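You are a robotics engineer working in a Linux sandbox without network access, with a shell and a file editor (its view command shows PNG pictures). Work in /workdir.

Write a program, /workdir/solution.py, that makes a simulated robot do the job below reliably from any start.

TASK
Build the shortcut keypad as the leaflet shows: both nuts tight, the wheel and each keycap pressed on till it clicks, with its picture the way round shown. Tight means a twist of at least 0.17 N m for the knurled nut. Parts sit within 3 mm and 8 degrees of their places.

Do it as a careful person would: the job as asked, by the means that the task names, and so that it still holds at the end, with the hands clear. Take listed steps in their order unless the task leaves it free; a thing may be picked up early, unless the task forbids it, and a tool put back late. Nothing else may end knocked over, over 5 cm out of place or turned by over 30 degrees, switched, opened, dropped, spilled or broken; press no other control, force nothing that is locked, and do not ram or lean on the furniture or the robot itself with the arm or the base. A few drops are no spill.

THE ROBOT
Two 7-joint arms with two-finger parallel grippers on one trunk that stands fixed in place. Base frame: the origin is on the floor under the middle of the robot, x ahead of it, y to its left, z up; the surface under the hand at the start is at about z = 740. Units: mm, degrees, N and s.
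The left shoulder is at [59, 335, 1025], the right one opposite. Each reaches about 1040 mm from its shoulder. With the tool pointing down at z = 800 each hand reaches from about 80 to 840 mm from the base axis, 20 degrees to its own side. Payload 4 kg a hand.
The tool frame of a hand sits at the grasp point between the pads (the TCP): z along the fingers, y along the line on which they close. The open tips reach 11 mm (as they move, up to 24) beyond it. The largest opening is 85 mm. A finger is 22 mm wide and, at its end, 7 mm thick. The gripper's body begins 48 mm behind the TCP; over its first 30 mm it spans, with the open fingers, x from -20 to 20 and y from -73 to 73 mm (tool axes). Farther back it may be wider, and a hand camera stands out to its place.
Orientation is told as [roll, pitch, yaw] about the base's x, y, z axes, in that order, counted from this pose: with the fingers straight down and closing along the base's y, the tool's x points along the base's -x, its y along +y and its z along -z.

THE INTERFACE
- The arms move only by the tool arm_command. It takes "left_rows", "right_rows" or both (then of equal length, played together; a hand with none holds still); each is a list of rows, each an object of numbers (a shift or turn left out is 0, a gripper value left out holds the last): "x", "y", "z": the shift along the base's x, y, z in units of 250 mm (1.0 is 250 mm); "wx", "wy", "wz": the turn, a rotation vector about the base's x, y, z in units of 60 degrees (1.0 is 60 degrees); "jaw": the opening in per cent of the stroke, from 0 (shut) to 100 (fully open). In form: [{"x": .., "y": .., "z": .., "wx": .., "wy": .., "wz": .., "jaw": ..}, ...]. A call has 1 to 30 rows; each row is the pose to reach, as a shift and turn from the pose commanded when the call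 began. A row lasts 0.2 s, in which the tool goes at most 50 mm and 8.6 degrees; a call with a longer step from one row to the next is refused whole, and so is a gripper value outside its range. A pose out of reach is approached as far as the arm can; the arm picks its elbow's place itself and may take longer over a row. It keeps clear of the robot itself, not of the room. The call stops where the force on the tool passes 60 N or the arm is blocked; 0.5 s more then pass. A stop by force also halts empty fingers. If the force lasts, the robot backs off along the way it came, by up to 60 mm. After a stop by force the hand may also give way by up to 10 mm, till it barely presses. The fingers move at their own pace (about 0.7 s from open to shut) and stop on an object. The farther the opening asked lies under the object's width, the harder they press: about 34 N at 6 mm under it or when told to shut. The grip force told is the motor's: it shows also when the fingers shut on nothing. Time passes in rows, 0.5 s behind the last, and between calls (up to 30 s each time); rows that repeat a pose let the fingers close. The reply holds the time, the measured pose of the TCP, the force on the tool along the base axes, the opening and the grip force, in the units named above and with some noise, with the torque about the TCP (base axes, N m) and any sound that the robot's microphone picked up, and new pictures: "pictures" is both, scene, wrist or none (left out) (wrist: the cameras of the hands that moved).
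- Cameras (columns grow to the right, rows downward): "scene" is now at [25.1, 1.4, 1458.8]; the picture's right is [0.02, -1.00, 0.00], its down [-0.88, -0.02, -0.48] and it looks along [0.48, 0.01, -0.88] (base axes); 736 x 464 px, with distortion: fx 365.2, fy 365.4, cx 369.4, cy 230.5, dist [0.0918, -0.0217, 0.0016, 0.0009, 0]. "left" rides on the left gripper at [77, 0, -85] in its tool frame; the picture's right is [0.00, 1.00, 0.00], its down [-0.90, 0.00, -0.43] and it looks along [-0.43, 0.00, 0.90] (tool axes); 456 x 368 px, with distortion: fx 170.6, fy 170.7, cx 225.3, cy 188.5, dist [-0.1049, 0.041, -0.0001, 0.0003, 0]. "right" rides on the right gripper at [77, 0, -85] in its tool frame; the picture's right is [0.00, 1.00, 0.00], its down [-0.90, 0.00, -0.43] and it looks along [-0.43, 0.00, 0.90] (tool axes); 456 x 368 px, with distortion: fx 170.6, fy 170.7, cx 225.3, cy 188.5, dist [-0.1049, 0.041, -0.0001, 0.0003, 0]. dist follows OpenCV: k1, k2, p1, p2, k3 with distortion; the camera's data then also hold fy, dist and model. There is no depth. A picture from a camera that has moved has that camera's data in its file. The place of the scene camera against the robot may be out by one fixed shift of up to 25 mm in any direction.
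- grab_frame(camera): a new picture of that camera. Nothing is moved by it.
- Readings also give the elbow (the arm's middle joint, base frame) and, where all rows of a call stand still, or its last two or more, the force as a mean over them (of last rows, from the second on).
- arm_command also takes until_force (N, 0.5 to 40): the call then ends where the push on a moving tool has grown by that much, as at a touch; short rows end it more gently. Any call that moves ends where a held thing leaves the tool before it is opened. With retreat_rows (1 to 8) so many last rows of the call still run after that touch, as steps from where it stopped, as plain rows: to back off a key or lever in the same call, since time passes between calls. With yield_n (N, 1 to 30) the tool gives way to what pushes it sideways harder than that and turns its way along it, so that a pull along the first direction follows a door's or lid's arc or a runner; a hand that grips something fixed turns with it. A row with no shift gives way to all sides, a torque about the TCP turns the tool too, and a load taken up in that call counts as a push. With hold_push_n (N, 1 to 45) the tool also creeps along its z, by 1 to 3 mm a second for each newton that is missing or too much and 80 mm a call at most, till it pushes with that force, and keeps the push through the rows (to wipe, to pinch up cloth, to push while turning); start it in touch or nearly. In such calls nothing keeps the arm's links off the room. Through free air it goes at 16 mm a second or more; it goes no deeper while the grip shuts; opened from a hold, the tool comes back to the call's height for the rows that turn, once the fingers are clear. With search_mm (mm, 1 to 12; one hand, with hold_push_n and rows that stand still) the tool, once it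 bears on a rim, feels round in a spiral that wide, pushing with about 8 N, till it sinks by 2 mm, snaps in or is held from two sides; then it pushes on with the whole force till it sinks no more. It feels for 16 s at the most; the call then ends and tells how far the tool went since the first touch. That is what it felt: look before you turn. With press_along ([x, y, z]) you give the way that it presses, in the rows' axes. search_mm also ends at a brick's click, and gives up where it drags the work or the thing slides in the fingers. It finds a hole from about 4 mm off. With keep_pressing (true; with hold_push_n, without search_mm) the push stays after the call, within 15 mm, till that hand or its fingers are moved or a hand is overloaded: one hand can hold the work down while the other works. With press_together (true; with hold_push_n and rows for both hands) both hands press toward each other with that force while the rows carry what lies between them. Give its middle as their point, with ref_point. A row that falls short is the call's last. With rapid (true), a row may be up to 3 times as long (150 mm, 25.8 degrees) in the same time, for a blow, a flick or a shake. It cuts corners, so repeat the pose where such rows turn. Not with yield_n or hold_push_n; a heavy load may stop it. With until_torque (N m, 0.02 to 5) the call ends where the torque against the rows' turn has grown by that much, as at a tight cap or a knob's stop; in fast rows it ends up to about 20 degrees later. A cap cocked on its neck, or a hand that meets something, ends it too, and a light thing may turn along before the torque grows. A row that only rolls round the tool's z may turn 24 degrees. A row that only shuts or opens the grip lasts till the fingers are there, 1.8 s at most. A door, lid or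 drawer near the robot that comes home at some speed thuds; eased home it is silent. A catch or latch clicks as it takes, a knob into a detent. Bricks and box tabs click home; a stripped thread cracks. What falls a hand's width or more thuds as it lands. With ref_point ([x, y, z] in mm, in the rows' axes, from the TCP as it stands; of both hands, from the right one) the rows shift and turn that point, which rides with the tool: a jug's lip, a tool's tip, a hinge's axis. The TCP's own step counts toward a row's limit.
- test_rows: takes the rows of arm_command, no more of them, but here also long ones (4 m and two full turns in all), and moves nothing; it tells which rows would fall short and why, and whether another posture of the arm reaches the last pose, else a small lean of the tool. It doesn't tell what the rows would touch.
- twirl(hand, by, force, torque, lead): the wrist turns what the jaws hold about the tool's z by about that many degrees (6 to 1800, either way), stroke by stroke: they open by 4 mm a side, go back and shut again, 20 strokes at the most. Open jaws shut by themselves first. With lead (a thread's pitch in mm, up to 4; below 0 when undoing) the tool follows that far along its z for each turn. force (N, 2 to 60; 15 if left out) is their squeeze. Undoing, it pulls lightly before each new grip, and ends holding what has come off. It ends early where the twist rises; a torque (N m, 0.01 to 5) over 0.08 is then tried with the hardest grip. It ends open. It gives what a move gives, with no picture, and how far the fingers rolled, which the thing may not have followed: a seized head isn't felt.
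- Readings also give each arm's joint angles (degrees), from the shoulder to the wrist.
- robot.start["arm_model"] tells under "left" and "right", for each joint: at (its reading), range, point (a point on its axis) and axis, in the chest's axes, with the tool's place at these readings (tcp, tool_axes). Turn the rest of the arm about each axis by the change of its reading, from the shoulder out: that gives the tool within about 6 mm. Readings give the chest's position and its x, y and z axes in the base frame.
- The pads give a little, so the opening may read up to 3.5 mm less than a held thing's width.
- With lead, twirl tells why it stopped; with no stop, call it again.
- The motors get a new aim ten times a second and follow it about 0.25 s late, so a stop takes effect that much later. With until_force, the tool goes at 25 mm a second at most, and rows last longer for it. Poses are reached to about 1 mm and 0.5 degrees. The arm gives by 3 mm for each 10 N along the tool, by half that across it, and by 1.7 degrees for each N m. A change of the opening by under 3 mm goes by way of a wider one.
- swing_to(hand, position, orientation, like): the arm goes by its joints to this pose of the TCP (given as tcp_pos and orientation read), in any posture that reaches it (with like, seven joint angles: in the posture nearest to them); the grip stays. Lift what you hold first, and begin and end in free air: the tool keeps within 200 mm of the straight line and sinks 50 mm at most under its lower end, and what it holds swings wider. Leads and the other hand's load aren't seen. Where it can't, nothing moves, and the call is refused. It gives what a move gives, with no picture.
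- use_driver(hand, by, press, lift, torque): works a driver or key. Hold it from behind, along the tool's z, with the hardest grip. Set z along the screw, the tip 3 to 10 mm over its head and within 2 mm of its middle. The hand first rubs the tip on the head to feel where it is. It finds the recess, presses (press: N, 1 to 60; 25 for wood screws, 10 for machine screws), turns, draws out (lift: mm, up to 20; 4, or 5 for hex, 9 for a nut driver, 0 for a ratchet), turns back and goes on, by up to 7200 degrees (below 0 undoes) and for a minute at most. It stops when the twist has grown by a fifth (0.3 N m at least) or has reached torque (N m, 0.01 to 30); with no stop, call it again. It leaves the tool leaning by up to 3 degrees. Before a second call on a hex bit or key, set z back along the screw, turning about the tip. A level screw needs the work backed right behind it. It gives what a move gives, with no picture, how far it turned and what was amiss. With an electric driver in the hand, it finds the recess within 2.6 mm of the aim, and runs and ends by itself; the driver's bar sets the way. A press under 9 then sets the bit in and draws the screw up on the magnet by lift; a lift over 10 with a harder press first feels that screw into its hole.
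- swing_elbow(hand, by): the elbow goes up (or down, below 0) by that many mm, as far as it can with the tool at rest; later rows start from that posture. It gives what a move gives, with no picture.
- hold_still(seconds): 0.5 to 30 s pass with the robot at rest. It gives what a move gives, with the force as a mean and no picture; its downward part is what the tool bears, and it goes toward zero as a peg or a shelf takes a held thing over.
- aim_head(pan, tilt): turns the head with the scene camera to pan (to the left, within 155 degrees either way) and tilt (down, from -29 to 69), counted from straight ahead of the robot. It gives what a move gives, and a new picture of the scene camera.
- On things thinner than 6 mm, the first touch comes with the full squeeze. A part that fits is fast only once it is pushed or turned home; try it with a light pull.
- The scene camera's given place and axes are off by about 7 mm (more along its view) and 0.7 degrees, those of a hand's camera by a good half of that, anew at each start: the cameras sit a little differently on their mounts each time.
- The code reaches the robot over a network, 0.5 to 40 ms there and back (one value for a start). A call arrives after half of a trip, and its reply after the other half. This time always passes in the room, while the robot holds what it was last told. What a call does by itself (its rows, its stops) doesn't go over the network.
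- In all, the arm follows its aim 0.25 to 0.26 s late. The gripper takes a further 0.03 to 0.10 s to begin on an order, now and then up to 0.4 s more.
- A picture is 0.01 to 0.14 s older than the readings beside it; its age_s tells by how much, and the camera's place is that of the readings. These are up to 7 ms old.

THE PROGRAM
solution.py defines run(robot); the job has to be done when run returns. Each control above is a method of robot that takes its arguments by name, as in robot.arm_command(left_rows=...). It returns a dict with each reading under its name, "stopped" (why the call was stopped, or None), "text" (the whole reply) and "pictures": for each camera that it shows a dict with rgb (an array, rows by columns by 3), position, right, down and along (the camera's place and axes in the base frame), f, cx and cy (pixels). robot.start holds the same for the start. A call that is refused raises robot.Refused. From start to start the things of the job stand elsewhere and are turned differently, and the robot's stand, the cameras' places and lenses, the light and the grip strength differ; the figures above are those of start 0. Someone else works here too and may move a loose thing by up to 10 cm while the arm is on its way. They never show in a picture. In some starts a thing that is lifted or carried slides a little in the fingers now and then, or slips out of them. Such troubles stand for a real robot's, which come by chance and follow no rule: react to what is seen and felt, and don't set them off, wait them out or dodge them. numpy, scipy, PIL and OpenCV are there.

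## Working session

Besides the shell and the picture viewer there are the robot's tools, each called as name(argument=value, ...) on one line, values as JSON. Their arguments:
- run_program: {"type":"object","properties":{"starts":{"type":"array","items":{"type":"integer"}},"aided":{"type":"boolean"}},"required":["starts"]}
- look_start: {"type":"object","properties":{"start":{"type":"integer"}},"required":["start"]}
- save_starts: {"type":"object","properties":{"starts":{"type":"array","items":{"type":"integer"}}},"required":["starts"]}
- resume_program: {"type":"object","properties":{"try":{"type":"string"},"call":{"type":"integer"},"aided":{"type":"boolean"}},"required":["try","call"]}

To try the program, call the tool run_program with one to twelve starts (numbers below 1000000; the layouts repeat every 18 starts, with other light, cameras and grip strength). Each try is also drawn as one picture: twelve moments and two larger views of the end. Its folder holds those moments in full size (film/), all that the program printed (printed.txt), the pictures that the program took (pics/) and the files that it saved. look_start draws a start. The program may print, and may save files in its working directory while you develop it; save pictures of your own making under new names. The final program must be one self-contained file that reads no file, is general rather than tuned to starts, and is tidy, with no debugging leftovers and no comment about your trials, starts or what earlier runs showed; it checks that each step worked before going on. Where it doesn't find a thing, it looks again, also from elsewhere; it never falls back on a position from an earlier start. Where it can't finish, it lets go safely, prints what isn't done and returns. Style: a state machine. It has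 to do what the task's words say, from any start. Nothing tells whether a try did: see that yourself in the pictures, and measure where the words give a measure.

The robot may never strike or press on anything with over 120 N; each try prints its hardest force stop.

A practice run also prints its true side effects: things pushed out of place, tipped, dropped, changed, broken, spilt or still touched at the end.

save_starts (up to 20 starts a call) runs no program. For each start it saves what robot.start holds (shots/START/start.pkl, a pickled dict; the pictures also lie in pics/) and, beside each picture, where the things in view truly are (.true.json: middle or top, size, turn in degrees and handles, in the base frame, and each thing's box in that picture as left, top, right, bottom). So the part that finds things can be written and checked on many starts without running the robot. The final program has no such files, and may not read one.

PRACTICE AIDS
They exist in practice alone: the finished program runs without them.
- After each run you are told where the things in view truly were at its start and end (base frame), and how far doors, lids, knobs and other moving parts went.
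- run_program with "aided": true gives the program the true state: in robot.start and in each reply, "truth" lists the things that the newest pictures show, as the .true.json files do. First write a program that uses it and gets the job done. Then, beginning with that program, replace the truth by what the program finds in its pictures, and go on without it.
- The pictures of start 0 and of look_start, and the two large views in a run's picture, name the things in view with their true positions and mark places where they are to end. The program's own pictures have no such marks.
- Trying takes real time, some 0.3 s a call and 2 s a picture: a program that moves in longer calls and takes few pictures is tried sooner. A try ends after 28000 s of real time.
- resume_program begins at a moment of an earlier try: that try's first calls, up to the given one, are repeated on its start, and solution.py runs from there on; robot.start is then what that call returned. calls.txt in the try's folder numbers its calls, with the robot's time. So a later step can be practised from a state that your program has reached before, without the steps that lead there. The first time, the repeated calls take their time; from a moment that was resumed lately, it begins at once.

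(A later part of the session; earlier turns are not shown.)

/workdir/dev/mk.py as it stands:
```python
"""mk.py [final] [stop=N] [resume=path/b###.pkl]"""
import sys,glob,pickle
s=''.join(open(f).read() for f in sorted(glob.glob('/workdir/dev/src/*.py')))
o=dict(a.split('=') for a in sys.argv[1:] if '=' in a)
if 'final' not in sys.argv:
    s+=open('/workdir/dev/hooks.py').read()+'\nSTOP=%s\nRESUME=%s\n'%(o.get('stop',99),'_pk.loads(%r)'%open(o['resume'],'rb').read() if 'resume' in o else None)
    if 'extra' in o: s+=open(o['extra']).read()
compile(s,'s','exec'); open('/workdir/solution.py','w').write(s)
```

run_program(starts=[184,185,186,187,188,189,190,191,192,193,194,195])

```text
start 184: the program ran to its end; ended at 1287 s after 801 calls; force stops 0; side effects: none; picture: runs/070_start184/film.png
truly, at the start (base frame, mm): keypad case middle [508.0, -63.0, 761.0], turned 153.0 degrees; flat battery middle [338.0, -31.0, 746.0], turned 50.0 degrees; switch board middle [289.0, 129.0, 751.0], turned 89.0 degrees; key plate middle [459.0, 164.0, 744.0], turned -84.0 degrees; knurled nut middle [263.0, 283.0, 748.0], turned 54.0 degrees; knurled nut middle [359.0, 167.0, 748.0], turned 55.0 degrees; red keycap middle [506.0, -273.0, 746.0], turned 99.0 degrees; green keycap middle [444.0, -220.0, 746.0], turned -142.0 degrees; yellow keycap middle [381.0, 58.0, 746.0], turned 81.0 degrees; blue keycap middle [318.0, -265.0, 746.0], turned 115.0 degrees; white keycap middle [581.0, -240.0, 746.0], turned 82.0 degrees; black keycap middle [510.0, -370.0, 746.0], turned 120.0 degrees; orange keycap middle [558.0, 36.0, 746.0], turned -139.0 degrees; purple keycap middle [543.0, -411.0, 746.0], turned -51.0 degrees; keypad wheel middle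 [366.0, -135.0, 748.0], turned 85.0 degrees; keypad leaflet middle [758.0, -76.0, 873.0], turned -89.0 degrees
truly, at the end (base frame, mm): keypad case middle [518.0, -51.0, 761.0], turned 135.0 degrees; switch board middle [518.0, -51.0, 770.0], turned 135.0 degrees; key plate middle [518.0, -51.0, 765.0], turned 135.0 degrees; knurled nut middle [460.0, 7.0, 777.0], turned -113.0 degrees; knurled nut middle [577.0, -110.0, 777.0], turned 155.0 degrees; red keycap middle [542.0, -99.0, 779.0], turned 135.0 degrees; green keycap middle [525.0, -82.0, 779.0], turned 135.0 degrees; yellow keycap middle [509.0, -66.0, 779.0], turned 134.0 degrees; blue keycap middle [493.0, -50.0, 779.0], turned 134.0 degrees; white keycap middle [566.0, -75.0, 779.0], turned 135.0 degrees; black keycap middle [550.0, -58.0, 779.0], turned 135.0 degrees; orange keycap middle [533.0, -42.0, 779.0], turned 135.0 degrees; purple keycap middle [517.0, -26.0, 779.0], turned 135.0 degrees; keypad wheel middle [484.0, -16.0, 779.0], turned 69.0 degrees; lid middle [650.0, 570.0, 908.0], turned -95.0 degrees; putty eraser middle [398.0, -610.0, 749.0], turned -98.0 degrees
the keypad is built

start 185: the program ran to its end; ended at 1309 s after 789 calls; force stops 0; side effects: none; picture: runs/070_start185/film.png
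truly, at the start (base frame, mm): keypad case middle [534.0, -7.0, 761.0], turned 95.0 degrees; flat battery middle [371.0, 92.0, 746.0], turned -134.0 degrees; switch board middle [429.0, 254.0, 751.0], turned -166.0 degrees; key plate middle [627.0, 251.0, 744.0], turned 68.0 degrees; knurled nut middle [340.0, 163.0, 748.0], turned 120.0 degrees; knurled nut middle [523.0, 142.0, 748.0], turned 131.0 degrees; red keycap middle [550.0, -221.0, 746.0], turned -173.0 degrees; green keycap middle [662.0, -402.0, 746.0], turned 79.0 degrees; yellow keycap middle [687.0, -54.0, 746.0], turned -125.0 degrees; blue keycap middle [517.0, -266.0, 746.0], turned -8.0 degrees; white keycap middle [447.0, 5.0, 746.0], turned 153.0 degrees; black keycap middle [591.0, -211.0, 746.0], turned 106.0 degrees; orange keycap middle [634.0, -14.0, 746.0], turned -69.0 degrees; purple keycap middle [467.0, -81.0, 746.0], turned -121.0 degrees; keypad wheel middle [541.0, -164.0, 748.0], turned 86.0 degrees; keypad leaflet middle [827.0, 31.0, 873.0], turned -87.0 degrees
truly, at the end (base frame, mm): keypad case middle [537.0, -8.0, 761.0], turned 93.0 degrees; switch board middle [537.0, -8.0, 770.0], turned -87.0 degrees; key plate middle [537.0, -9.0, 765.0], turned -87.0 degrees; knurled nut middle [542.0, -91.0, 777.0], turned 63.0 degrees; knurled nut middle [532.0, 75.0, 777.0], turned 43.0 degrees; red keycap middle [551.0, 42.0, 779.0], turned -87.0 degrees; green keycap middle [553.0, 19.0, 779.0], turned -87.0 degrees; yellow keycap middle [554.0, -3.0, 779.0], turned -87.0 degrees; blue keycap middle [555.0, -26.0, 779.0], turned -87.0 degrees; white keycap middle [517.0, 41.0, 779.0], turned -87.0 degrees; black keycap middle [519.0, 18.0, 779.0], turned -87.0 degrees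; orange keycap middle [520.0, -5.0, 779.0], turned -87.0 degrees; purple keycap middle [521.0, -28.0, 779.0], turned -87.0 degrees; keypad wheel middle [540.0, -57.0, 779.0], turned 59.0 degrees; putty eraser middle [498.0, -610.0, 749.0], turned -98.0 degrees; pastels middle [598.0, -600.0, 750.0], turned -84.0 degrees
setback: the part slipped out of the fingers
the keypad is built

start 186: the program ran to its end; ended at 1395 s after 828 calls; force stops 0; side effects: none; picture: runs/070_start186/film.png
truly, at the start (base frame, mm): keypad case middle [632.0, -215.0, 761.0], turned -108.0 degrees; flat battery middle [510.0, 116.0, 746.0], turned 137.0 degrees; switch board middle [438.0, 311.0, 751.0], turned 93.0 degrees; key plate middle [547.0, 276.0, 744.0], turned -87.0 degrees; knurled nut middle [390.0, 56.0, 748.0], turned 148.0 degrees; knurled nut middle [288.0, 105.0, 748.0], turned 179.0 degrees; red keycap middle [442.0, 0.0, 746.0], turned -31.0 degrees; green keycap middle [335.0, -97.0, 746.0], turned -19.0 degrees; yellow keycap middle [512.0, 55.0, 746.0], turned 170.0 degrees; blue keycap middle [512.0, -120.0, 746.0], turned -112.0 degrees; white keycap middle [283.0, 29.0, 746.0], turned 116.0 degrees; black keycap middle [334.0, 31.0, 746.0], turned -173.0 degrees; orange keycap middle [495.0, -193.0, 746.0], turned -111.0 degrees; purple keycap middle [423.0, -183.0, 746.0], turned -2.0 degrees; keypad wheel middle [571.0, 116.0, 748.0], turned -167.0 degrees; pastels middle [548.0, -450.0, 750.0], turned -84.0 degrees
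truly, at the end (base frame, mm): keypad case middle [508.0, -49.0, 761.0], turned -153.0 degrees; key plate middle [508.0, -50.0, 765.0], turned 27.0 degrees; knurled nut middle [582.0, -12.0, 777.0], turned 111.0 degrees; knurled nut middle [433.0, -86.0, 777.0], turned 145.0 degrees; red keycap middle [455.0, -57.0, 779.0], turned 27.0 degrees; green keycap middle [476.0, -47.0, 779.0], turned 26.0 degrees; yellow keycap middle [496.0, -37.0, 779.0], turned 27.0 degrees; blue keycap middle [517.0, -26.0, 779.0], turned 26.0 degrees; white keycap middle [470.0, -88.0, 779.0], turned 26.0 degrees; black keycap middle [491.0, -77.0, 779.0], turned 26.0 degrees; orange keycap middle [512.0, -67.0, 779.0], turned 26.0 degrees; purple keycap middle [532.0, -57.0, 779.0], turned 27.0 degrees; keypad wheel middle [551.0, -28.0, 779.0], turned -170.0 degrees; putty eraser middle [448.0, -460.0, 749.0], turned -98.0 degrees; pastels middle [548.0, -450.0, 750.0], turned -84.0 degrees; lid middle [700.0, 720.0, 908.0], turned -95.0 degrees
setback: the battery does not go in
the keypad is built

start 187: the program ran to its end; ended at 1382 s after 811 calls; force stops 0; side effects: none; picture: runs/070_start187/film.png
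truly, at the start (base frame, mm): keypad case middle [582.0, 70.0, 761.0], turned -162.0 degrees; flat battery middle [411.0, 235.0, 746.0], turned -30.0 degrees; switch board middle [511.0, 258.0, 751.0], turned -79.0 degrees; key plate middle [628.0, 315.0, 744.0], turned -91.0 degrees; knurled nut middle [613.0, 178.0, 748.0], turned -135.0 degrees; knurled nut middle [369.0, 109.0, 748.0], turned 65.0 degrees; red keycap middle [677.0, -47.0, 746.0], turned 116.0 degrees; green keycap middle [494.0, -80.0, 746.0], turned -94.0 degrees; yellow keycap middle [370.0, 174.0, 746.0], turned -116.0 degrees; blue keycap middle [432.0, 82.0, 746.0], turned 4.0 degrees; white keycap middle [634.0, -349.0, 746.0], turned -44.0 degrees; black keycap middle [400.0, -96.0, 746.0], turned 149.0 degrees; orange keycap middle [550.0, -367.0, 746.0], turned 9.0 degrees; purple keycap middle [628.0, -268.0, 746.0], turned 157.0 degrees; keypad wheel middle [418.0, 19.0, 748.0], turned 33.0 degrees; putty eraser middle [498.0, -510.0, 749.0], turned -98.0 degrees
truly, at the end (base frame, mm): keypad case middle [584.0, 76.0, 761.0], turned -164.0 degrees; key plate middle [584.0, 75.0, 765.0], turned -164.0 degrees; knurled nut middle [504.0, 53.0, 777.0], turned 115.0 degrees; knurled nut middle [663.0, 99.0, 777.0], turned 168.0 degrees; red keycap middle [637.0, 73.0, 779.0], turned -164.0 degrees; green keycap middle [615.0, 66.0, 779.0], turned -164.0 degrees; yellow keycap middle [593.0, 60.0, 779.0], turned -164.0 degrees; blue keycap middle [571.0, 54.0, 779.0], turned -164.0 degrees; white keycap middle [627.0, 105.0, 779.0], turned -164.0 degrees; black keycap middle [605.0, 99.0, 779.0], turned -164.0 degrees; orange keycap middle [583.0, 93.0, 779.0], turned -164.0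 degrees; purple keycap middle [561.0, 86.0, 779.0], turned -164.0 degrees; keypad wheel middle [537.0, 62.0, 779.0], turned 20.0 degrees; putty eraser middle [498.0, -510.0, 749.0], turned -98.0 degrees; pastels middle [598.0, -500.0, 750.0], turned -84.0 degrees; lid middle [750.0, 670.0, 908.0], turned -95.0 degrees
the keypad is built

start 188: the program ran to its end; ended at 1384 s after 817 calls; force stops 0; side effects: none; picture: runs/070_start188/film.png
truly, at the start (base frame, mm): keypad case middle [429.0, 71.0, 761.0], turned 6.0 degrees; flat battery middle [411.0, 230.0, 746.0], turned -6.0 degrees; switch board middle [507.0, 340.0, 751.0], turned 88.0 degrees; key plate middle [604.0, 214.0, 744.0], turned 92.0 degrees; knurled nut middle [351.0, 410.0, 748.0], turned -113.0 degrees; knurled nut middle [384.0, -79.0, 748.0], turned -139.0 degrees; red keycap middle [579.0, -63.0, 746.0], turned -36.0 degrees; green keycap middle [413.0, -1.0, 746.0], turned -154.0 degrees; yellow keycap middle [584.0, -204.0, 746.0], turned -135.0 degrees; blue keycap middle [544.0, 146.0, 746.0], turned -168.0 degrees; white keycap middle [474.0, 150.0, 746.0], turned -136.0 degrees; black keycap middle [485.0, -94.0, 746.0], turned 0.0 degrees; orange keycap middle [522.0, -187.0, 746.0], turned 17.0 degrees; purple keycap middle [636.0, -123.0, 746.0], turned -76.0 degrees; keypad wheel middle [360.0, -195.0, 748.0], turned -71.0 degrees
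truly, at the end (base frame, mm): keypad case middle [429.0, 71.0, 761.0], turned 6.0 degrees; switch board middle [429.0, 71.0, 770.0], turned 6.0 degrees; key plate middle [429.0, 70.0, 765.0], turned 6.0 degrees; knurled nut middle [346.0, 62.0, 777.0], turned 131.0 degrees; knurled nut middle [512.0, 79.0, 777.0], turned 159.0 degrees; red keycap middle [378.0, 83.0, 779.0], turned 6.0 degrees; green keycap middle [401.0, 85.0, 779.0], turned 6.0 degrees; yellow keycap middle [424.0, 87.0, 779.0], turned 6.0 degrees; blue keycap middle [447.0, 90.0, 779.0], turned 6.0 degrees; white keycap middle [381.0, 49.0, 779.0], turned 6.0 degrees; black keycap middle [404.0, 51.0, 779.0], turned 6.0 degrees; orange keycap middle [427.0, 53.0, 779.0], turned 6.0 degrees; purple keycap middle [450.0, 56.0, 779.0], turned 6.0 degrees; keypad wheel middle [478.0, 76.0, 779.0], turned -37.0 degrees; putty eraser middle [448.0, -510.0, 749.0], turned -98.0 degrees; pastels middle [548.0, -500.0, 750.0], turned -84.0 degrees
setback: the fingers did not close on the nut
the keypad is built

start 189: the program ran to its end; ended at 1282 s after 794 calls; force stops 0; side effects: none; picture: runs/070_start189/film.png
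truly, at the start (base frame, mm): keypad case middle [486.0, 80.0, 761.0], turned 46.0 degrees; flat battery middle [271.0, 112.0, 746.0], turned 85.0 degrees; switch board middle [412.0, 285.0, 751.0], turned -99.0 degrees; key plate middle [562.0, 312.0, 744.0], turned -89.0 degrees; knurled nut middle [708.0, 309.0, 748.0], turned 5.0 degrees; knurled nut middle [326.0, 292.0, 748.0], turned -117.0 degrees; red keycap middle [429.0, -79.0, 746.0], turned 70.0 degrees; green keycap middle [497.0, -44.0, 746.0], turned 60.0 degrees; yellow keycap middle [359.0, -140.0, 746.0], turned -159.0 degrees; blue keycap middle [383.0, -84.0, 746.0], turned -108.0 degrees; white keycap middle [641.0, -210.0, 746.0], turned 126.0 degrees; black keycap middle [303.0, -97.0, 746.0], turned -83.0 degrees; orange keycap middle [350.0, -270.0, 746.0], turned 11.0 degrees; purple keycap middle [505.0, -117.0, 746.0], turned -180.0 degrees; keypad wheel middle [451.0, -249.0, 748.0], turned 29.0 degrees; keypad leaflet middle [735.0, 42.0, 873.0], turned -82.0 degrees
truly, at the end (base frame, mm): keypad case middle [489.0, 81.0, 761.0], turned 45.0 degrees; switch board middle [489.0, 80.0, 770.0], turned -135.0 degrees; key plate middle [489.0, 80.0, 765.0], turned -135.0 degrees; knurled nut middle [548.0, 139.0, 777.0], turned 108.0 degrees; knurled nut middle [429.0, 22.0, 777.0], turned 134.0 degrees; red keycap middle [536.0, 103.0, 779.0], turned -135.0 degrees; green keycap middle [520.0, 87.0, 779.0], turned -136.0 degrees; yellow keycap middle [503.0, 71.0, 779.0], turned -135.0 degrees; blue keycap middle [487.0, 55.0, 779.0], turned -135.0 degrees; white keycap middle [512.0, 127.0, 779.0], turned -135.0 degrees; black keycap middle [496.0, 111.0, 779.0], turned -136.0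 degrees; orange keycap middle [480.0, 95.0, 779.0], turned -136.0 degrees; purple keycap middle [463.0, 79.0, 779.0], turned -136.0 degrees; keypad wheel middle [454.0, 46.0, 779.0], turned -46.0 degrees; putty eraser middle [398.0, -510.0, 749.0], turned -98.0 degrees; pastels middle [498.0, -500.0, 750.0], turned -84.0 degrees
setback: the fingers did not close on the green keycap
the keypad is built

start 190: the program ran to its end; ended at 1405 s after 808 calls; force stops 0; side effects: none; picture: runs/070_start190/film.png
truly, at the start (base frame, mm): keypad case middle [467.0, 4.0, 761.0], turned -93.0 degrees; flat battery middle [350.0, 25.0, 746.0], turned -156.0 degrees; switch board middle [471.0, 241.0, 751.0], turned 91.0 degrees; key plate middle [596.0, 134.0, 744.0], turned 73.0 degrees; knurled nut middle [464.0, -154.0, 748.0], turned -160.0 degrees; knurled nut middle [585.0, -8.0, 748.0], turned 152.0 degrees; red keycap middle [547.0, -86.0, 746.0], turned 176.0 degrees; green keycap middle [435.0, -408.0, 746.0], turned -60.0 degrees; yellow keycap middle [536.0, -320.0, 746.0], turned -94.0 degrees; blue keycap middle [606.0, -325.0, 746.0], turned -42.0 degrees; white keycap middle [503.0, -232.0, 746.0], turned 52.0 degrees; black keycap middle [653.0, -58.0, 746.0], turned 26.0 degrees; orange keycap middle [354.0, -117.0, 746.0], turned 119.0 degrees; purple keycap middle [336.0, -38.0, 746.0], turned 179.0 degrees; keypad wheel middle [362.0, -157.0, 748.0], turned 87.0 degrees
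truly, at the end (base frame, mm): keypad case middle [466.0, 5.0, 761.0], turned -95.0 degrees; switch board middle [467.0, 5.0, 770.0], turned 85.0 degrees; key plate middle [466.0, 5.0, 765.0], turned 85.0 degrees; knurled nut middle [473.0, 88.0, 777.0], turned 37.0 degrees; knurled nut middle [460.0, -77.0, 777.0], turned -30.0 degrees; red keycap middle [446.0, -44.0, 779.0], turned 85.0 degrees; green keycap middle [448.0, -21.0, 779.0], turned 85.0 degrees; yellow keycap middle [449.0, 2.0, 779.0], turned 85.0 degrees; blue keycap middle [451.0, 25.0, 779.0], turned 85.0 degrees; white keycap middle [480.0, -46.0, 779.0], turned 85.0 degrees; black keycap middle [482.0, -23.0, 779.0], turned 85.0 degrees; orange keycap middle [483.0, 0.0, 779.0], turned 85.0 degrees; purple keycap middle [485.0, 22.0, 779.0], turned 85.0 degrees; keypad wheel middle [471.0, 54.0, 779.0], turned 22.0 degrees; putty eraser middle [448.0, -610.0, 749.0], turned -98.0 degrees; lid middle [700.0, 570.0, 908.0], turned -95.0 degrees
setback: the part slipped out of the fingers
the keypad is built

start 191: the program ran to its end; ended at 1364 s after 781 calls; force stops 0; side effects: none; picture: runs/070_start191/film.png
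truly, at the start (base frame, mm): keypad case middle [536.0, 66.0, 761.0], turned -109.0 degrees; flat battery middle [357.0, 246.0, 746.0], turned 28.0 degrees; switch board middle [514.0, 310.0, 751.0], turned -96.0 degrees; key plate middle [657.0, 294.0, 744.0], turned -90.0 degrees; knurled nut middle [672.0, 32.0, 748.0], turned -69.0 degrees; knurled nut middle [679.0, 102.0, 748.0], turned -22.0 degrees; red keycap middle [570.0, -170.0, 746.0], turned -114.0 degrees; green keycap middle [577.0, -242.0, 746.0], turned 123.0 degrees; yellow keycap middle [329.0, 154.0, 746.0], turned 17.0 degrees; blue keycap middle [637.0, 132.0, 746.0], turned -152.0 degrees; white keycap middle [420.0, 191.0, 746.0], turned 66.0 degrees; black keycap middle [710.0, -247.0, 746.0], turned -77.0 degrees; orange keycap middle [430.0, 83.0, 746.0], turned -41.0 degrees; purple keycap middle [617.0, -201.0, 746.0], turned 105.0 degrees; keypad wheel middle [418.0, -20.0, 748.0], turned -58.0 degrees; keypad leaflet middle [842.0, 188.0, 873.0], turned -100.0 degrees
truly, at the end (base frame, mm): keypad case middle [537.0, 64.0, 761.0], turned -110.0 degrees; switch board middle [537.0, 64.0, 770.0], turned -110.0 degrees; key plate middle [537.0, 64.0, 765.0], turned -110.0 degrees; knurled nut middle [565.0, 142.0, 777.0], turned -95.0 degrees; knurled nut middle [509.0, -14.0, 777.0], turned -80.0 degrees; red keycap middle [570.0, 105.0, 779.0], turned -110.0 degrees; green keycap middle [562.0, 84.0, 779.0], turned -109.0 degrees; yellow keycap middle [554.0, 62.0, 779.0], turned -110.0 degrees; blue keycap middle [546.0, 41.0, 779.0], turned -110.0 degrees; white keycap middle [538.0, 117.0, 779.0], turned -110.0 degrees; black keycap middle [530.0, 95.0, 779.0], turned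 -109.0 degrees; orange keycap middle [522.0, 74.0, 779.0], turned -110.0 degrees; purple keycap middle [514.0, 52.0, 779.0], turned -111.0 degrees; keypad wheel middle [520.0, 18.0, 779.0], turned -138.0 degrees; putty eraser middle [498.0, -510.0, 749.0], turned -98.0 degrees; pastels middle [598.0, -500.0, 750.0], turned -84.0 degrees
the keypad is built

start 192: the program ran to its end; ended at 1325 s after 796 calls; force stops 0; side effects: none; picture: runs/070_start192/film.png
truly, at the start (base frame, mm): keypad case middle [344.0, 26.0, 761.0], turned -87.0 degrees; flat battery middle [354.0, 261.0, 746.0], turned 159.0 degrees; switch board middle [440.0, 150.0, 751.0], turned -93.0 degrees; key plate middle [585.0, 251.0, 744.0], turned -86.0 degrees; knurled nut middle [361.0, 180.0, 748.0], turned 168.0 degrees; knurled nut middle [447.0, -65.0, 748.0], turned 159.0 degrees; red keycap middle [583.0, -261.0, 746.0], turned 163.0 degrees; green keycap middle [518.0, -154.0, 746.0], turned 106.0 degrees; yellow keycap middle [594.0, -213.0, 746.0], turned 130.0 degrees; blue keycap middle [424.0, -190.0, 746.0], turned 135.0 degrees; white keycap middle [526.0, -74.0, 746.0], turned -57.0 degrees; black keycap middle [680.0, -266.0, 746.0], turned -161.0 degrees; orange keycap middle [550.0, -193.0, 746.0], turned 121.0 degrees; purple keycap middle [499.0, -18.0, 746.0], turned -123.0 degrees; keypad wheel middle [473.0, -388.0, 748.0], turned -19.0 degrees; keypad leaflet middle [803.0, 51.0, 873.0], turned -84.0 degrees
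truly, at the end (base frame, mm): keypad case middle [346.0, 25.0, 761.0], turned -88.0 degrees; switch board middle [346.0, 24.0, 770.0], turned -88.0 degrees; key plate middle [347.0, 24.0, 765.0], turned -88.0 degrees; knurled nut middle [350.0, -58.0, 777.0], turned 39.0 degrees; knurled nut middle [343.0, 108.0, 777.0], turned 100.0 degrees; red keycap middle [361.0, 75.0, 779.0], turned -88.0 degrees; green keycap middle [362.0, 52.0, 779.0], turned -88.0 degrees; yellow keycap middle [363.0, 29.0, 779.0], turned -87.0 degrees; blue keycap middle [364.0, 6.0, 779.0], turned -87.0 degrees; white keycap middle [327.0, 73.0, 779.0], turned -88.0 degrees; black keycap middle [328.0, 50.0, 779.0], turned -88.0 degrees; orange keycap middle [329.0, 27.0, 779.0], turned -88.0 degrees; purple keycap middle [330.0, 4.0, 779.0], turned -87.0 degrees; keypad wheel middle [348.0, -25.0, 779.0], turned -16.0 degrees; putty eraser middle [448.0, -610.0, 749.0], turned -98.0 degrees; pastels middle [548.0, -600.0, 750.0], turned -84.0 degrees
setback: the part slipped out of the fingers
the keypad is built

start 193: the program ran to its end; ended at 1354 s after 802 calls; force stops 0; side effects: none; picture: runs/070_start193/film.png
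truly, at the start (base frame, mm): keypad case middle [434.0, 40.0, 761.0], turned 109.0 degrees; flat battery middle [317.0, 64.0, 746.0], turned -68.0 degrees; switch board middle [415.0, 252.0, 751.0], turned 94.0 degrees; key plate middle [542.0, 281.0, 744.0], turned -96.0 degrees; knurled nut middle [605.0, 29.0, 748.0], turned 75.0 degrees; knurled nut middle [556.0, 62.0, 748.0], turned 118.0 degrees; red keycap middle [557.0, -30.0, 746.0], turned 162.0 degrees; green keycap middle [335.0, -138.0, 746.0], turned 77.0 degrees; yellow keycap middle [388.0, -230.0, 746.0], turned -23.0 degrees; blue keycap middle [608.0, -239.0, 746.0], turned -146.0 degrees; white keycap middle [437.0, -350.0, 746.0], turned -36.0 degrees; black keycap middle [403.0, -114.0, 746.0], turned 151.0 degrees; orange keycap middle [448.0, -259.0, 746.0], turned 156.0 degrees; purple keycap middle [280.0, -201.0, 746.0], turned 47.0 degrees; keypad wheel middle [652.0, -181.0, 748.0], turned 72.0 degrees; keypad leaflet middle [743.0, 81.0, 873.0], turned -88.0 degrees
truly, at the end (base frame, mm): keypad case middle [436.0, 39.0, 761.0], turned 109.0 degrees; switch board middle [436.0, 39.0, 770.0], turned 109.0 degrees; key plate middle [436.0, 39.0, 765.0], turned 109.0 degrees; knurled nut middle [463.0, -39.0, 777.0], turned 156.0 degrees; knurled nut middle [409.0, 118.0, 777.0], turned 162.0 degrees; red keycap middle [436.0, -14.0, 779.0], turned 109.0 degrees; green keycap middle [429.0, 8.0, 779.0], turned 109.0 degrees; yellow keycap middle [421.0, 29.0, 779.0], turned 109.0 degrees; blue keycap middle [413.0, 51.0, 779.0], turned 109.0 degrees; white keycap middle [468.0, -3.0, 779.0], turned 109.0 degrees; black keycap middle [461.0, 19.0, 779.0], turned 109.0 degrees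; orange keycap middle [453.0, 40.0, 779.0], turned 109.0 degrees; purple keycap middle [445.0, 62.0, 779.0], turned 110.0 degrees; keypad wheel middle [420.0, 85.0, 779.0], turned -58.0 degrees; putty eraser middle [398.0, -560.0, 749.0], turned -98.0 degrees; pastels middle [498.0, -550.0, 750.0], turned -84.0 degrees
setback: the fingers did not close on the nut
the keypad is built

start 194: the program ran to its end; ended at 1429 s after 825 calls; force stops 0; side effects: none; picture: runs/070_start194/film.png
truly, at the start (base frame, mm): keypad case middle [473.0, -37.0, 761.0], turned -18.0 degrees; flat battery middle [443.0, 165.0, 746.0], turned -127.0 degrees; switch board middle [368.0, 331.0, 751.0], turned 2.0 degrees; key plate middle [565.0, 243.0, 744.0], turned 82.0 degrees; knurled nut middle [650.0, 79.0, 748.0], turned 6.0 degrees; knurled nut middle [384.0, -152.0, 748.0], turned 111.0 degrees; red keycap middle [290.0, -78.0, 746.0], turned 14.0 degrees; green keycap middle [427.0, -211.0, 746.0], turned -47.0 degrees; yellow keycap middle [370.0, 82.0, 746.0], turned -69.0 degrees; blue keycap middle [492.0, 97.0, 746.0], turned 104.0 degrees; white keycap middle [449.0, -260.0, 746.0], turned -39.0 degrees; black keycap middle [570.0, -322.0, 746.0], turned -177.0 degrees; orange keycap middle [480.0, -131.0, 746.0], turned 29.0 degrees; purple keycap middle [592.0, 114.0, 746.0], turned 154.0 degrees; keypad wheel middle [543.0, -178.0, 748.0], turned -172.0 degrees; keypad leaflet middle [788.0, -60.0, 873.0], turned -88.0 degrees
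truly, at the end (base frame, mm): keypad case middle [478.0, -41.0, 761.0], turned -23.0 degrees; switch board middle [478.0, -41.0, 770.0], turned 157.0 degrees; key plate middle [478.0, -41.0, 765.0], turned 157.0 degrees; knurled nut middle [554.0, -73.0, 777.0], turned 133.0 degrees; knurled nut middle [401.0, -9.0, 777.0], turned -65.0 degrees; red keycap middle [518.0, -76.0, 779.0], turned 158.0 degrees; green keycap middle [496.0, -67.0, 779.0], turned 157.0 degrees; yellow keycap middle [475.0, -59.0, 779.0], turned 157.0 degrees; blue keycap middle [454.0, -50.0, 779.0], turned 157.0 degrees; white keycap middle [531.0, -45.0, 779.0], turned 157.0 degrees; black keycap middle [509.0, -36.0, 779.0], turned 158.0 degrees; orange keycap middle [488.0, -27.0, 779.0], turned 157.0 degrees; purple keycap middle [467.0, -18.0, 779.0], turned 158.0 degrees; keypad wheel middle [433.0, -23.0, 779.0], turned -129.0 degrees; putty eraser middle [448.0, -560.0, 749.0], turned -98.0 degrees; pastels middle [548.0, -550.0, 750.0], turned -84.0 degrees
setback: the fingers did not close on the nut
the keypad is built

start 195: the program ran to its end; ended at 1455 s after 821 calls; force stops 0; side effects: none; picture: runs/070_start195/film.png
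truly, at the start (base frame, mm): keypad case middle [431.0, -19.0, 761.0], turned -90.0 degrees; flat battery middle [331.0, 304.0, 746.0], turned 70.0 degrees; switch board middle [456.0, 205.0, 751.0], turned -85.0 degrees; key plate middle [550.0, 73.0, 744.0], turned 91.0 degrees; knurled nut middle [283.0, -53.0, 748.0], turned -176.0 degrees; knurled nut middle [349.0, -123.0, 748.0], turned 61.0 degrees; red keycap middle [428.0, -238.0, 746.0], turned 78.0 degrees; green keycap middle [392.0, -163.0, 746.0], turned 79.0 degrees; yellow keycap middle [370.0, 44.0, 746.0], turned 53.0 degrees; blue keycap middle [397.0, -290.0, 746.0], turned -92.0 degrees; white keycap middle [562.0, -290.0, 746.0], turned 47.0 degrees; black keycap middle [514.0, -119.0, 746.0], turned 169.0 degrees; orange keycap middle [457.0, -176.0, 746.0], turned 12.0 degrees; purple keycap middle [308.0, 5.0, 746.0], turned 106.0 degrees; keypad wheel middle [350.0, -10.0, 748.0], turned -76.0 degrees; pastels middle [498.0, -600.0, 750.0], turned -84.0 degrees
truly, at the end (base frame, mm): keypad case middle [436.0, -20.0, 761.0], turned -91.0 degrees; switch board middle [436.0, -20.0, 770.0], turned -91.0 degrees; key plate middle [436.0, -20.0, 765.0], turned -91.0 degrees; knurled nut middle [438.0, 63.0, 777.0], turned 57.0 degrees; knurled nut middle [434.0, -103.0, 777.0], turned -31.0 degrees; red keycap middle [454.0, 30.0, 779.0], turned -91.0 degrees; green keycap middle [454.0, 7.0, 779.0], turned -92.0 degrees; yellow keycap middle [453.0, -16.0, 779.0], turned -92.0 degrees; blue keycap middle [453.0, -39.0, 779.0], turned -92.0 degrees; white keycap middle [420.0, 30.0, 779.0], turned -91.0 degrees; black keycap middle [420.0, 7.0, 779.0], turned -91.0 degrees; orange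 keycap middle [419.0, -16.0, 779.0], turned -91.0 degrees; purple keycap middle [419.0, -39.0, 779.0], turned -91.0 degrees; keypad wheel middle [435.0, -69.0, 779.0], turned -137.0 degrees; lid middle [650.0, 570.0, 908.0], turned -95.0 degrees; putty eraser middle [398.0, -610.0, 749.0], turned -98.0 degrees
the keypad is built
```

```bash
cd /workdir; cat dev/mont59.py; python3 dev/mont59.py 070; ls runs/070_start184 runs/070_start184/film; cat dev/x12.py; cat dev/tq.py
```

```text
import glob, cv2, numpy as np, sys, os
runs = sorted(glob.glob(f'/workdir/runs/{sys.argv[1]}_start*'))
ends, bats = [], []
for r in runs:
    pics = sorted(p for p in glob.glob(r + '/pics/*') if p.endswith(('.png', '.jpg')))
    wrist = [p for p in pics if 'scene' not in os.path.basename(p)]
    im = cv2.imread(wrist[-1])[20:250, 60:400]
    im = cv2.resize(im, None, fx=1.3, fy=1.3, interpolation=cv2.INTER_CUBIC)
    cv2.putText(im, r[-3:], (4, 18), 0, 0.6, (0, 255, 255), 2)
    ends.append(im)
    before = [a for a, b in zip(pics, pics[1:]) if 'scene' in os.path.basename(b) and 'scene' not in os.path.basename(a)]
    row = []
    for p in before[1:5]:
        im = cv2.resize(cv2.imread(p)[0:280, 50:410], None, fx=0.55, fy=0.55, interpolation=cv2.INTER_AREA)
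        cv2.putText(im, r[-3:] + ' ' + os.path.basename(p)[:3], (4, 14), 0, 0.45, (0, 255, 255), 1)
        row.append(im)
    bats.append(np.hstack(row))
cv2.imwrite('/workdir/dev/m_end.png', np.vstack([np.hstack(ends[i:i + 4]) for i in range(0, 12, 4)]))
cv2.imwrite('/workdir/dev/m_bat.png', np.vstack([np.hstack(bats[i:i + 2]) for i in range(0, 12, 2)]))
runs/070_start184:
calls.txt
film
film.png
pics
printed.txt
solution.py

runs/070_start184/film:
00_0s.png
01_40s.png
02_87s.png
03_150s.png
04_212s.png
05_338s.png
06_546s.png
07_658s.png
08_810s.png
09_950s.png
10_1118s.png
11_1287s.png

_feel = Build.feel_nut
def feel_nut(self):
    import json
    hand, spy = self.hand, self.robot
    x, y = self.pose[:2, 3]
    def both():
        T = spy.last["truth"]
        nut = min((t for t in T if "nut" in t["name"]), key=lambda t: np.hypot(t["centre"][0] - x, t["centre"][1] - y))
        case = [t for t in T if "key plate" in t["name"]][0]
        return nut["yaw"] - case["yaw"], case["yaw"]
    r0, c0 = both()
    rel = lambda: int(wrap(r0 - both()[0]))
    rec = dict(extra=[], undo=[], redo=[])
    for count, twist in enumerate(()):
        self.regrip_nut(5 * count)
        rec["grip"] = spy.last[hand.side + "_grasp_force"]
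        hand.stay(3, hold_push_n=6)
        hand.roll(-30, 1, hold_push_n=6, until_torque=twist)
        rec["extra"].append((twist, rel(), int(wrap(c0 - both()[1])), "torque" in hand.stopped, "crack" in spy.last["text"]))
    for k in range(4):
        self.regrip_nut(100)
        rec["grip"] = spy.last[hand.side + "_grasp_force"]
        hand.stay(3, hold_push_n=8)
        for _ in range(6):
            hand.roll(15, 0.5 if rel() > -12 else 3, hold_push_n=8)
            rec["undo"].append((rel(), hand.twist))
            if rel() < -38: break
        if rel() < -38: break
    self.regrip_nut(0)
    hand.stay(3, hold_push_n=8)
    for _ in range(34):
        hand.roll(-1.5, 3, hold_push_n=8)
        rec["redo"].append((rel(), hand.twist))
        if rel() > -3: break
    self.let_go()
    json.dump(rec, open("nut%d.json" % len(self.fitted), "w"))
    return _feel(self)
Build.feel_nut = feel_nut
import glob, json, sys, numpy as np, cv2
from scipy.optimize import least_squares
fs = sorted(glob.glob(f'/workdir/runs/{sys.argv[1]}_start*/nut*.json'))
R = [json.load(open(f)) for f in fs]
D = []
for k, r in enumerate(R):
    a = np.array(r['redo'])
    if len(a) < 4: continue
    ok = np.r_[False, False, (a[2:, 0] - a[:-2, 0] >= 2) & (a[2:, 0] - a[1:-1, 0] >= 1)]
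    D += [(k, x, t) for x, t in a[ok]]
D = np.array(D); K = D[:, 0].astype(int)
def model(v): return v[0] + v[1] * np.maximum(D[:, 1] + v[2:][K], 0)
v = least_squares(lambda v: model(v) - D[:, 2], np.r_[0.03, 0.008, np.full(len(R), 22.)], loss='soft_l1', f_scale=0.04).x
print('free %.3f slope %.4f rms %.3f' % (v[0], v[1], np.std(model(v) - D[:, 2])))
for f, r, s in sorted(zip(fs, R, v[2:]), key=lambda t: t[1]['grip']):
    print(f.split('start')[1][:8], 'g%.0f past seat %.0f T=%.3f' % (r['grip'], s, v[0] + v[1] * s), ' '.join('%d%s%s%s' % (e[1], 'T' if e[3] else '-', '(c%d)' % e[2] if e[2] else '', 'CRACK' if e[4] else '') for e in r['extra']))
im = np.full((420, 900, 3), 255, np.uint8)
P = lambda x, t: (int(330 + x * 12), int(360 - t * 1000))
for t in (0, .1, .17, .2, .3): cv2.line(im, P(-27, t), P(47, t), (200, 200, 200)); cv2.putText(im, str(t), P(-27, t), 0, .4, (0, 0, 0))
for x in range(-20, 50, 10): cv2.line(im, P(x, -.05), P(x, .35), (200, 200, 200)); cv2.putText(im, str(x), P(x, -.05), 0, .4, (0, 0, 0))
for (k, x, t) in D: cv2.circle(im, P(x + v[2 + int(k)], t), 2, (200, 0, 0) if R[int(k)]['grip'] < 26 else (0, 150, 0), -1)
for k, r in enumerate(R):
    for x, t in r['undo']: cv2.circle(im, P(x + v[2 + k], -t), 2, (0, 0, 220), -1)
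cv2.imwrite('/workdir/dev/m_tq.png', im)
```

View /workdir/dev/m_end.png

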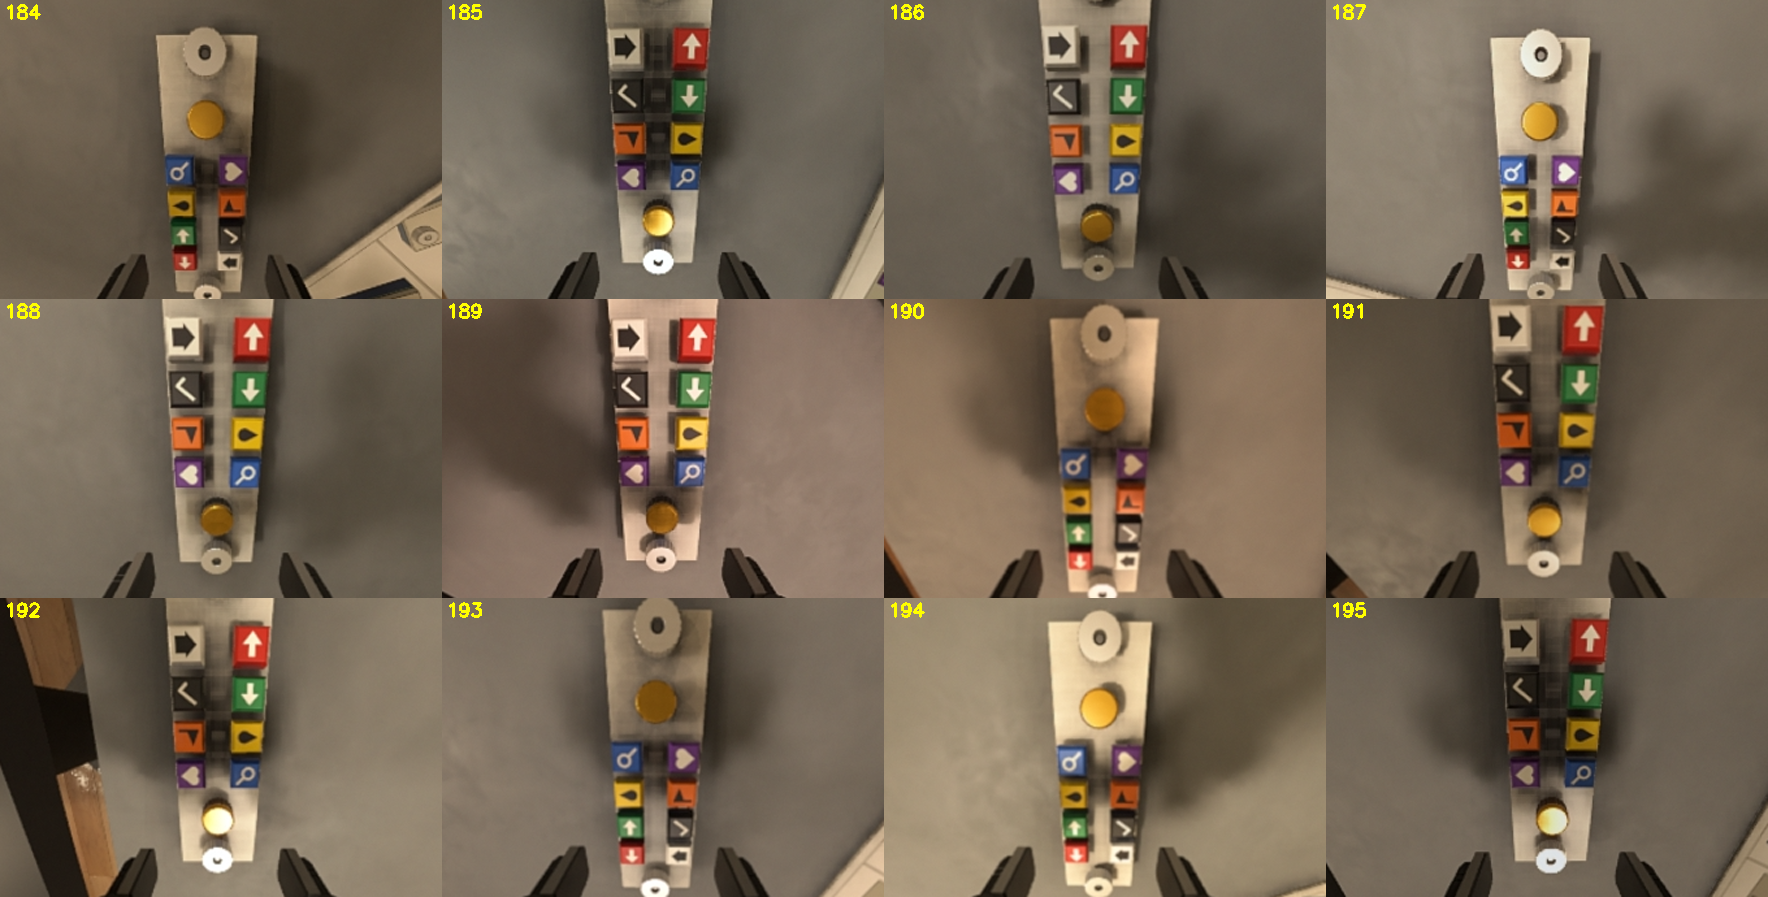

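View /workdir/dev/m_bat.png

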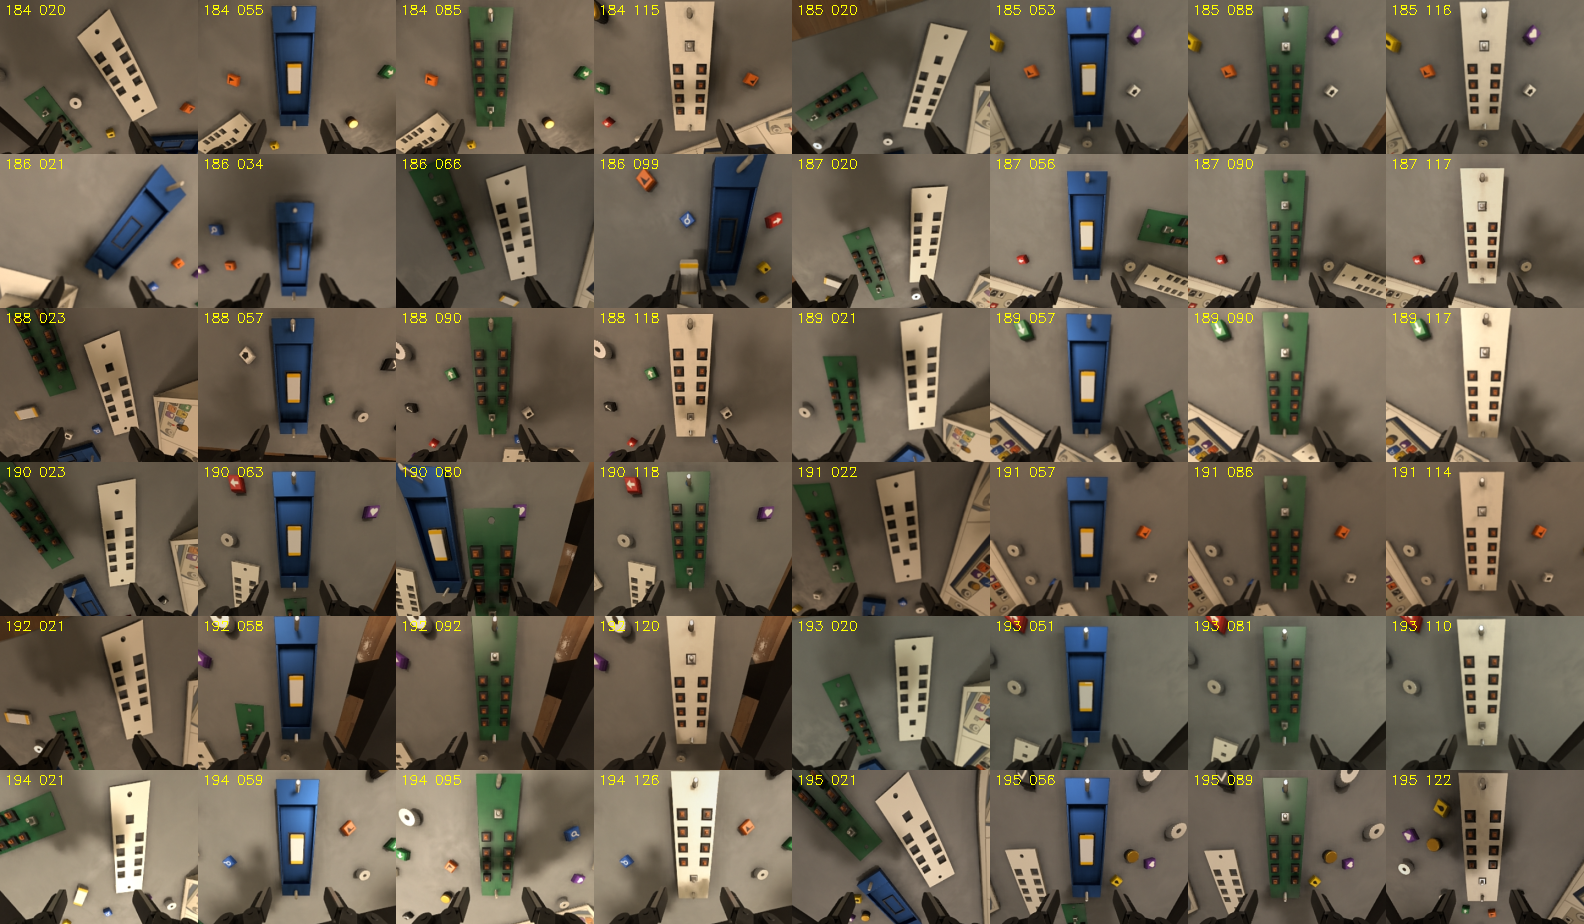

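View /workdir/runs/070_start184/film.png

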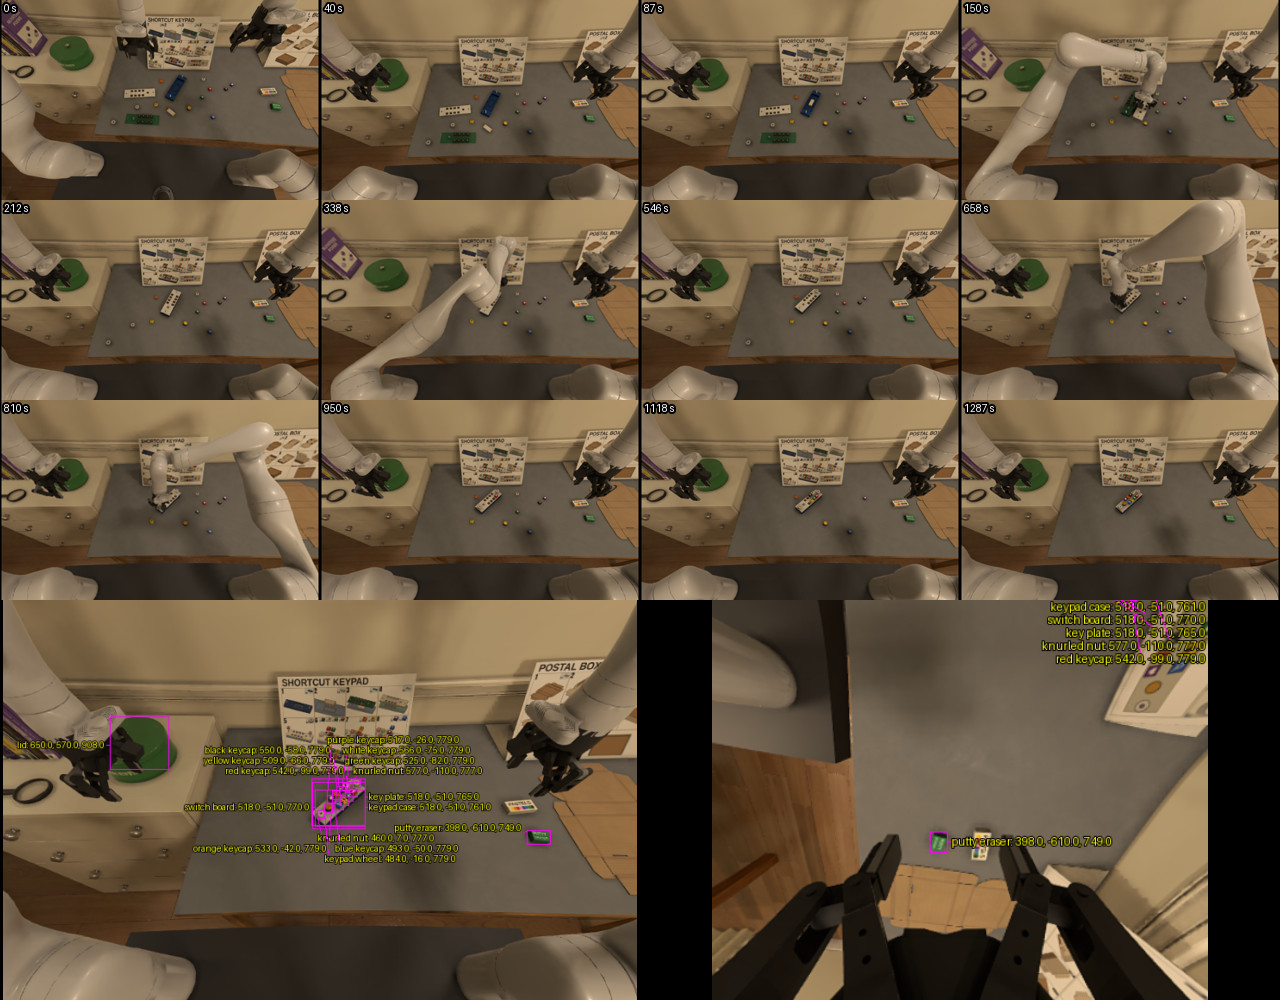

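```bash
cd /workdir; ls runs/070_start186/pics | grep -v json | sed -n 18,45p | tr '\n' ' '; echo; for r in runs/070_start*; do echo -n "$r: "; grep -ci "thud\|crack" $r/calls.txt $r/printed.txt | tr '\n' ' '; echo; done; head -5 runs/070_start186/calls.txt; cd dev; python3 mk.py stop=5 extra=x12.py
```

```text
070_scene.png 071_scene.png 075_left.png 085_left.png 099_left.png 118_scene.png 121_right.png 132_right.png 144_right.png 146_scene.png 149_left.png 159_left.png 171_left.png 173_scene.png 176_left.png 187_left.png 198_left.png 200_scene.png 203_left.png 206_left.png 216_left.png 407_left.png 409_scene.png 412_left.png 415_left.png 424_left.png 616_left.png 618_scene.png 
runs/070_start184: runs/070_start184/calls.txt:0 runs/070_start184/printed.txt:0 
runs/070_start185: runs/070_start185/calls.txt:0 runs/070_start185/printed.txt:0 
runs/070_start186: runs/070_start186/calls.txt:0 runs/070_start186/printed.txt:0 
runs/070_start187: runs/070_start187/calls.txt:0 runs/070_start187/printed.txt:0 
runs/070_start188: runs/070_start188/calls.txt:0 runs/070_start188/printed.txt:0 
runs/070_start189: runs/070_start189/calls.txt:0 runs/070_start189/printed.txt:0 
runs/070_start190: runs/070_start190/calls.txt:0 runs/070_start190/printed.txt:0 
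runs/070_start191: runs/070_start191/calls.txt:0 runs/070_start191/printed.txt:0 
runs/070_start192: runs/070_start192/calls.txt:0 runs/070_start192/printed.txt:0 
runs/070_start193: runs/070_start193/calls.txt:0 runs/070_start193/printed.txt:0 
runs/070_start194: runs/070_start194/calls.txt:0 runs/070_start194/printed.txt:0 
runs/070_start195: runs/070_start195/calls.txt:0 runs/070_start195/printed.txt:0 
1 2.4 s arm_command
2 5.2 s swing_elbow
3 8.0 s arm_command
4 9.1 s aim_head
5 15.9 s arm_command
```

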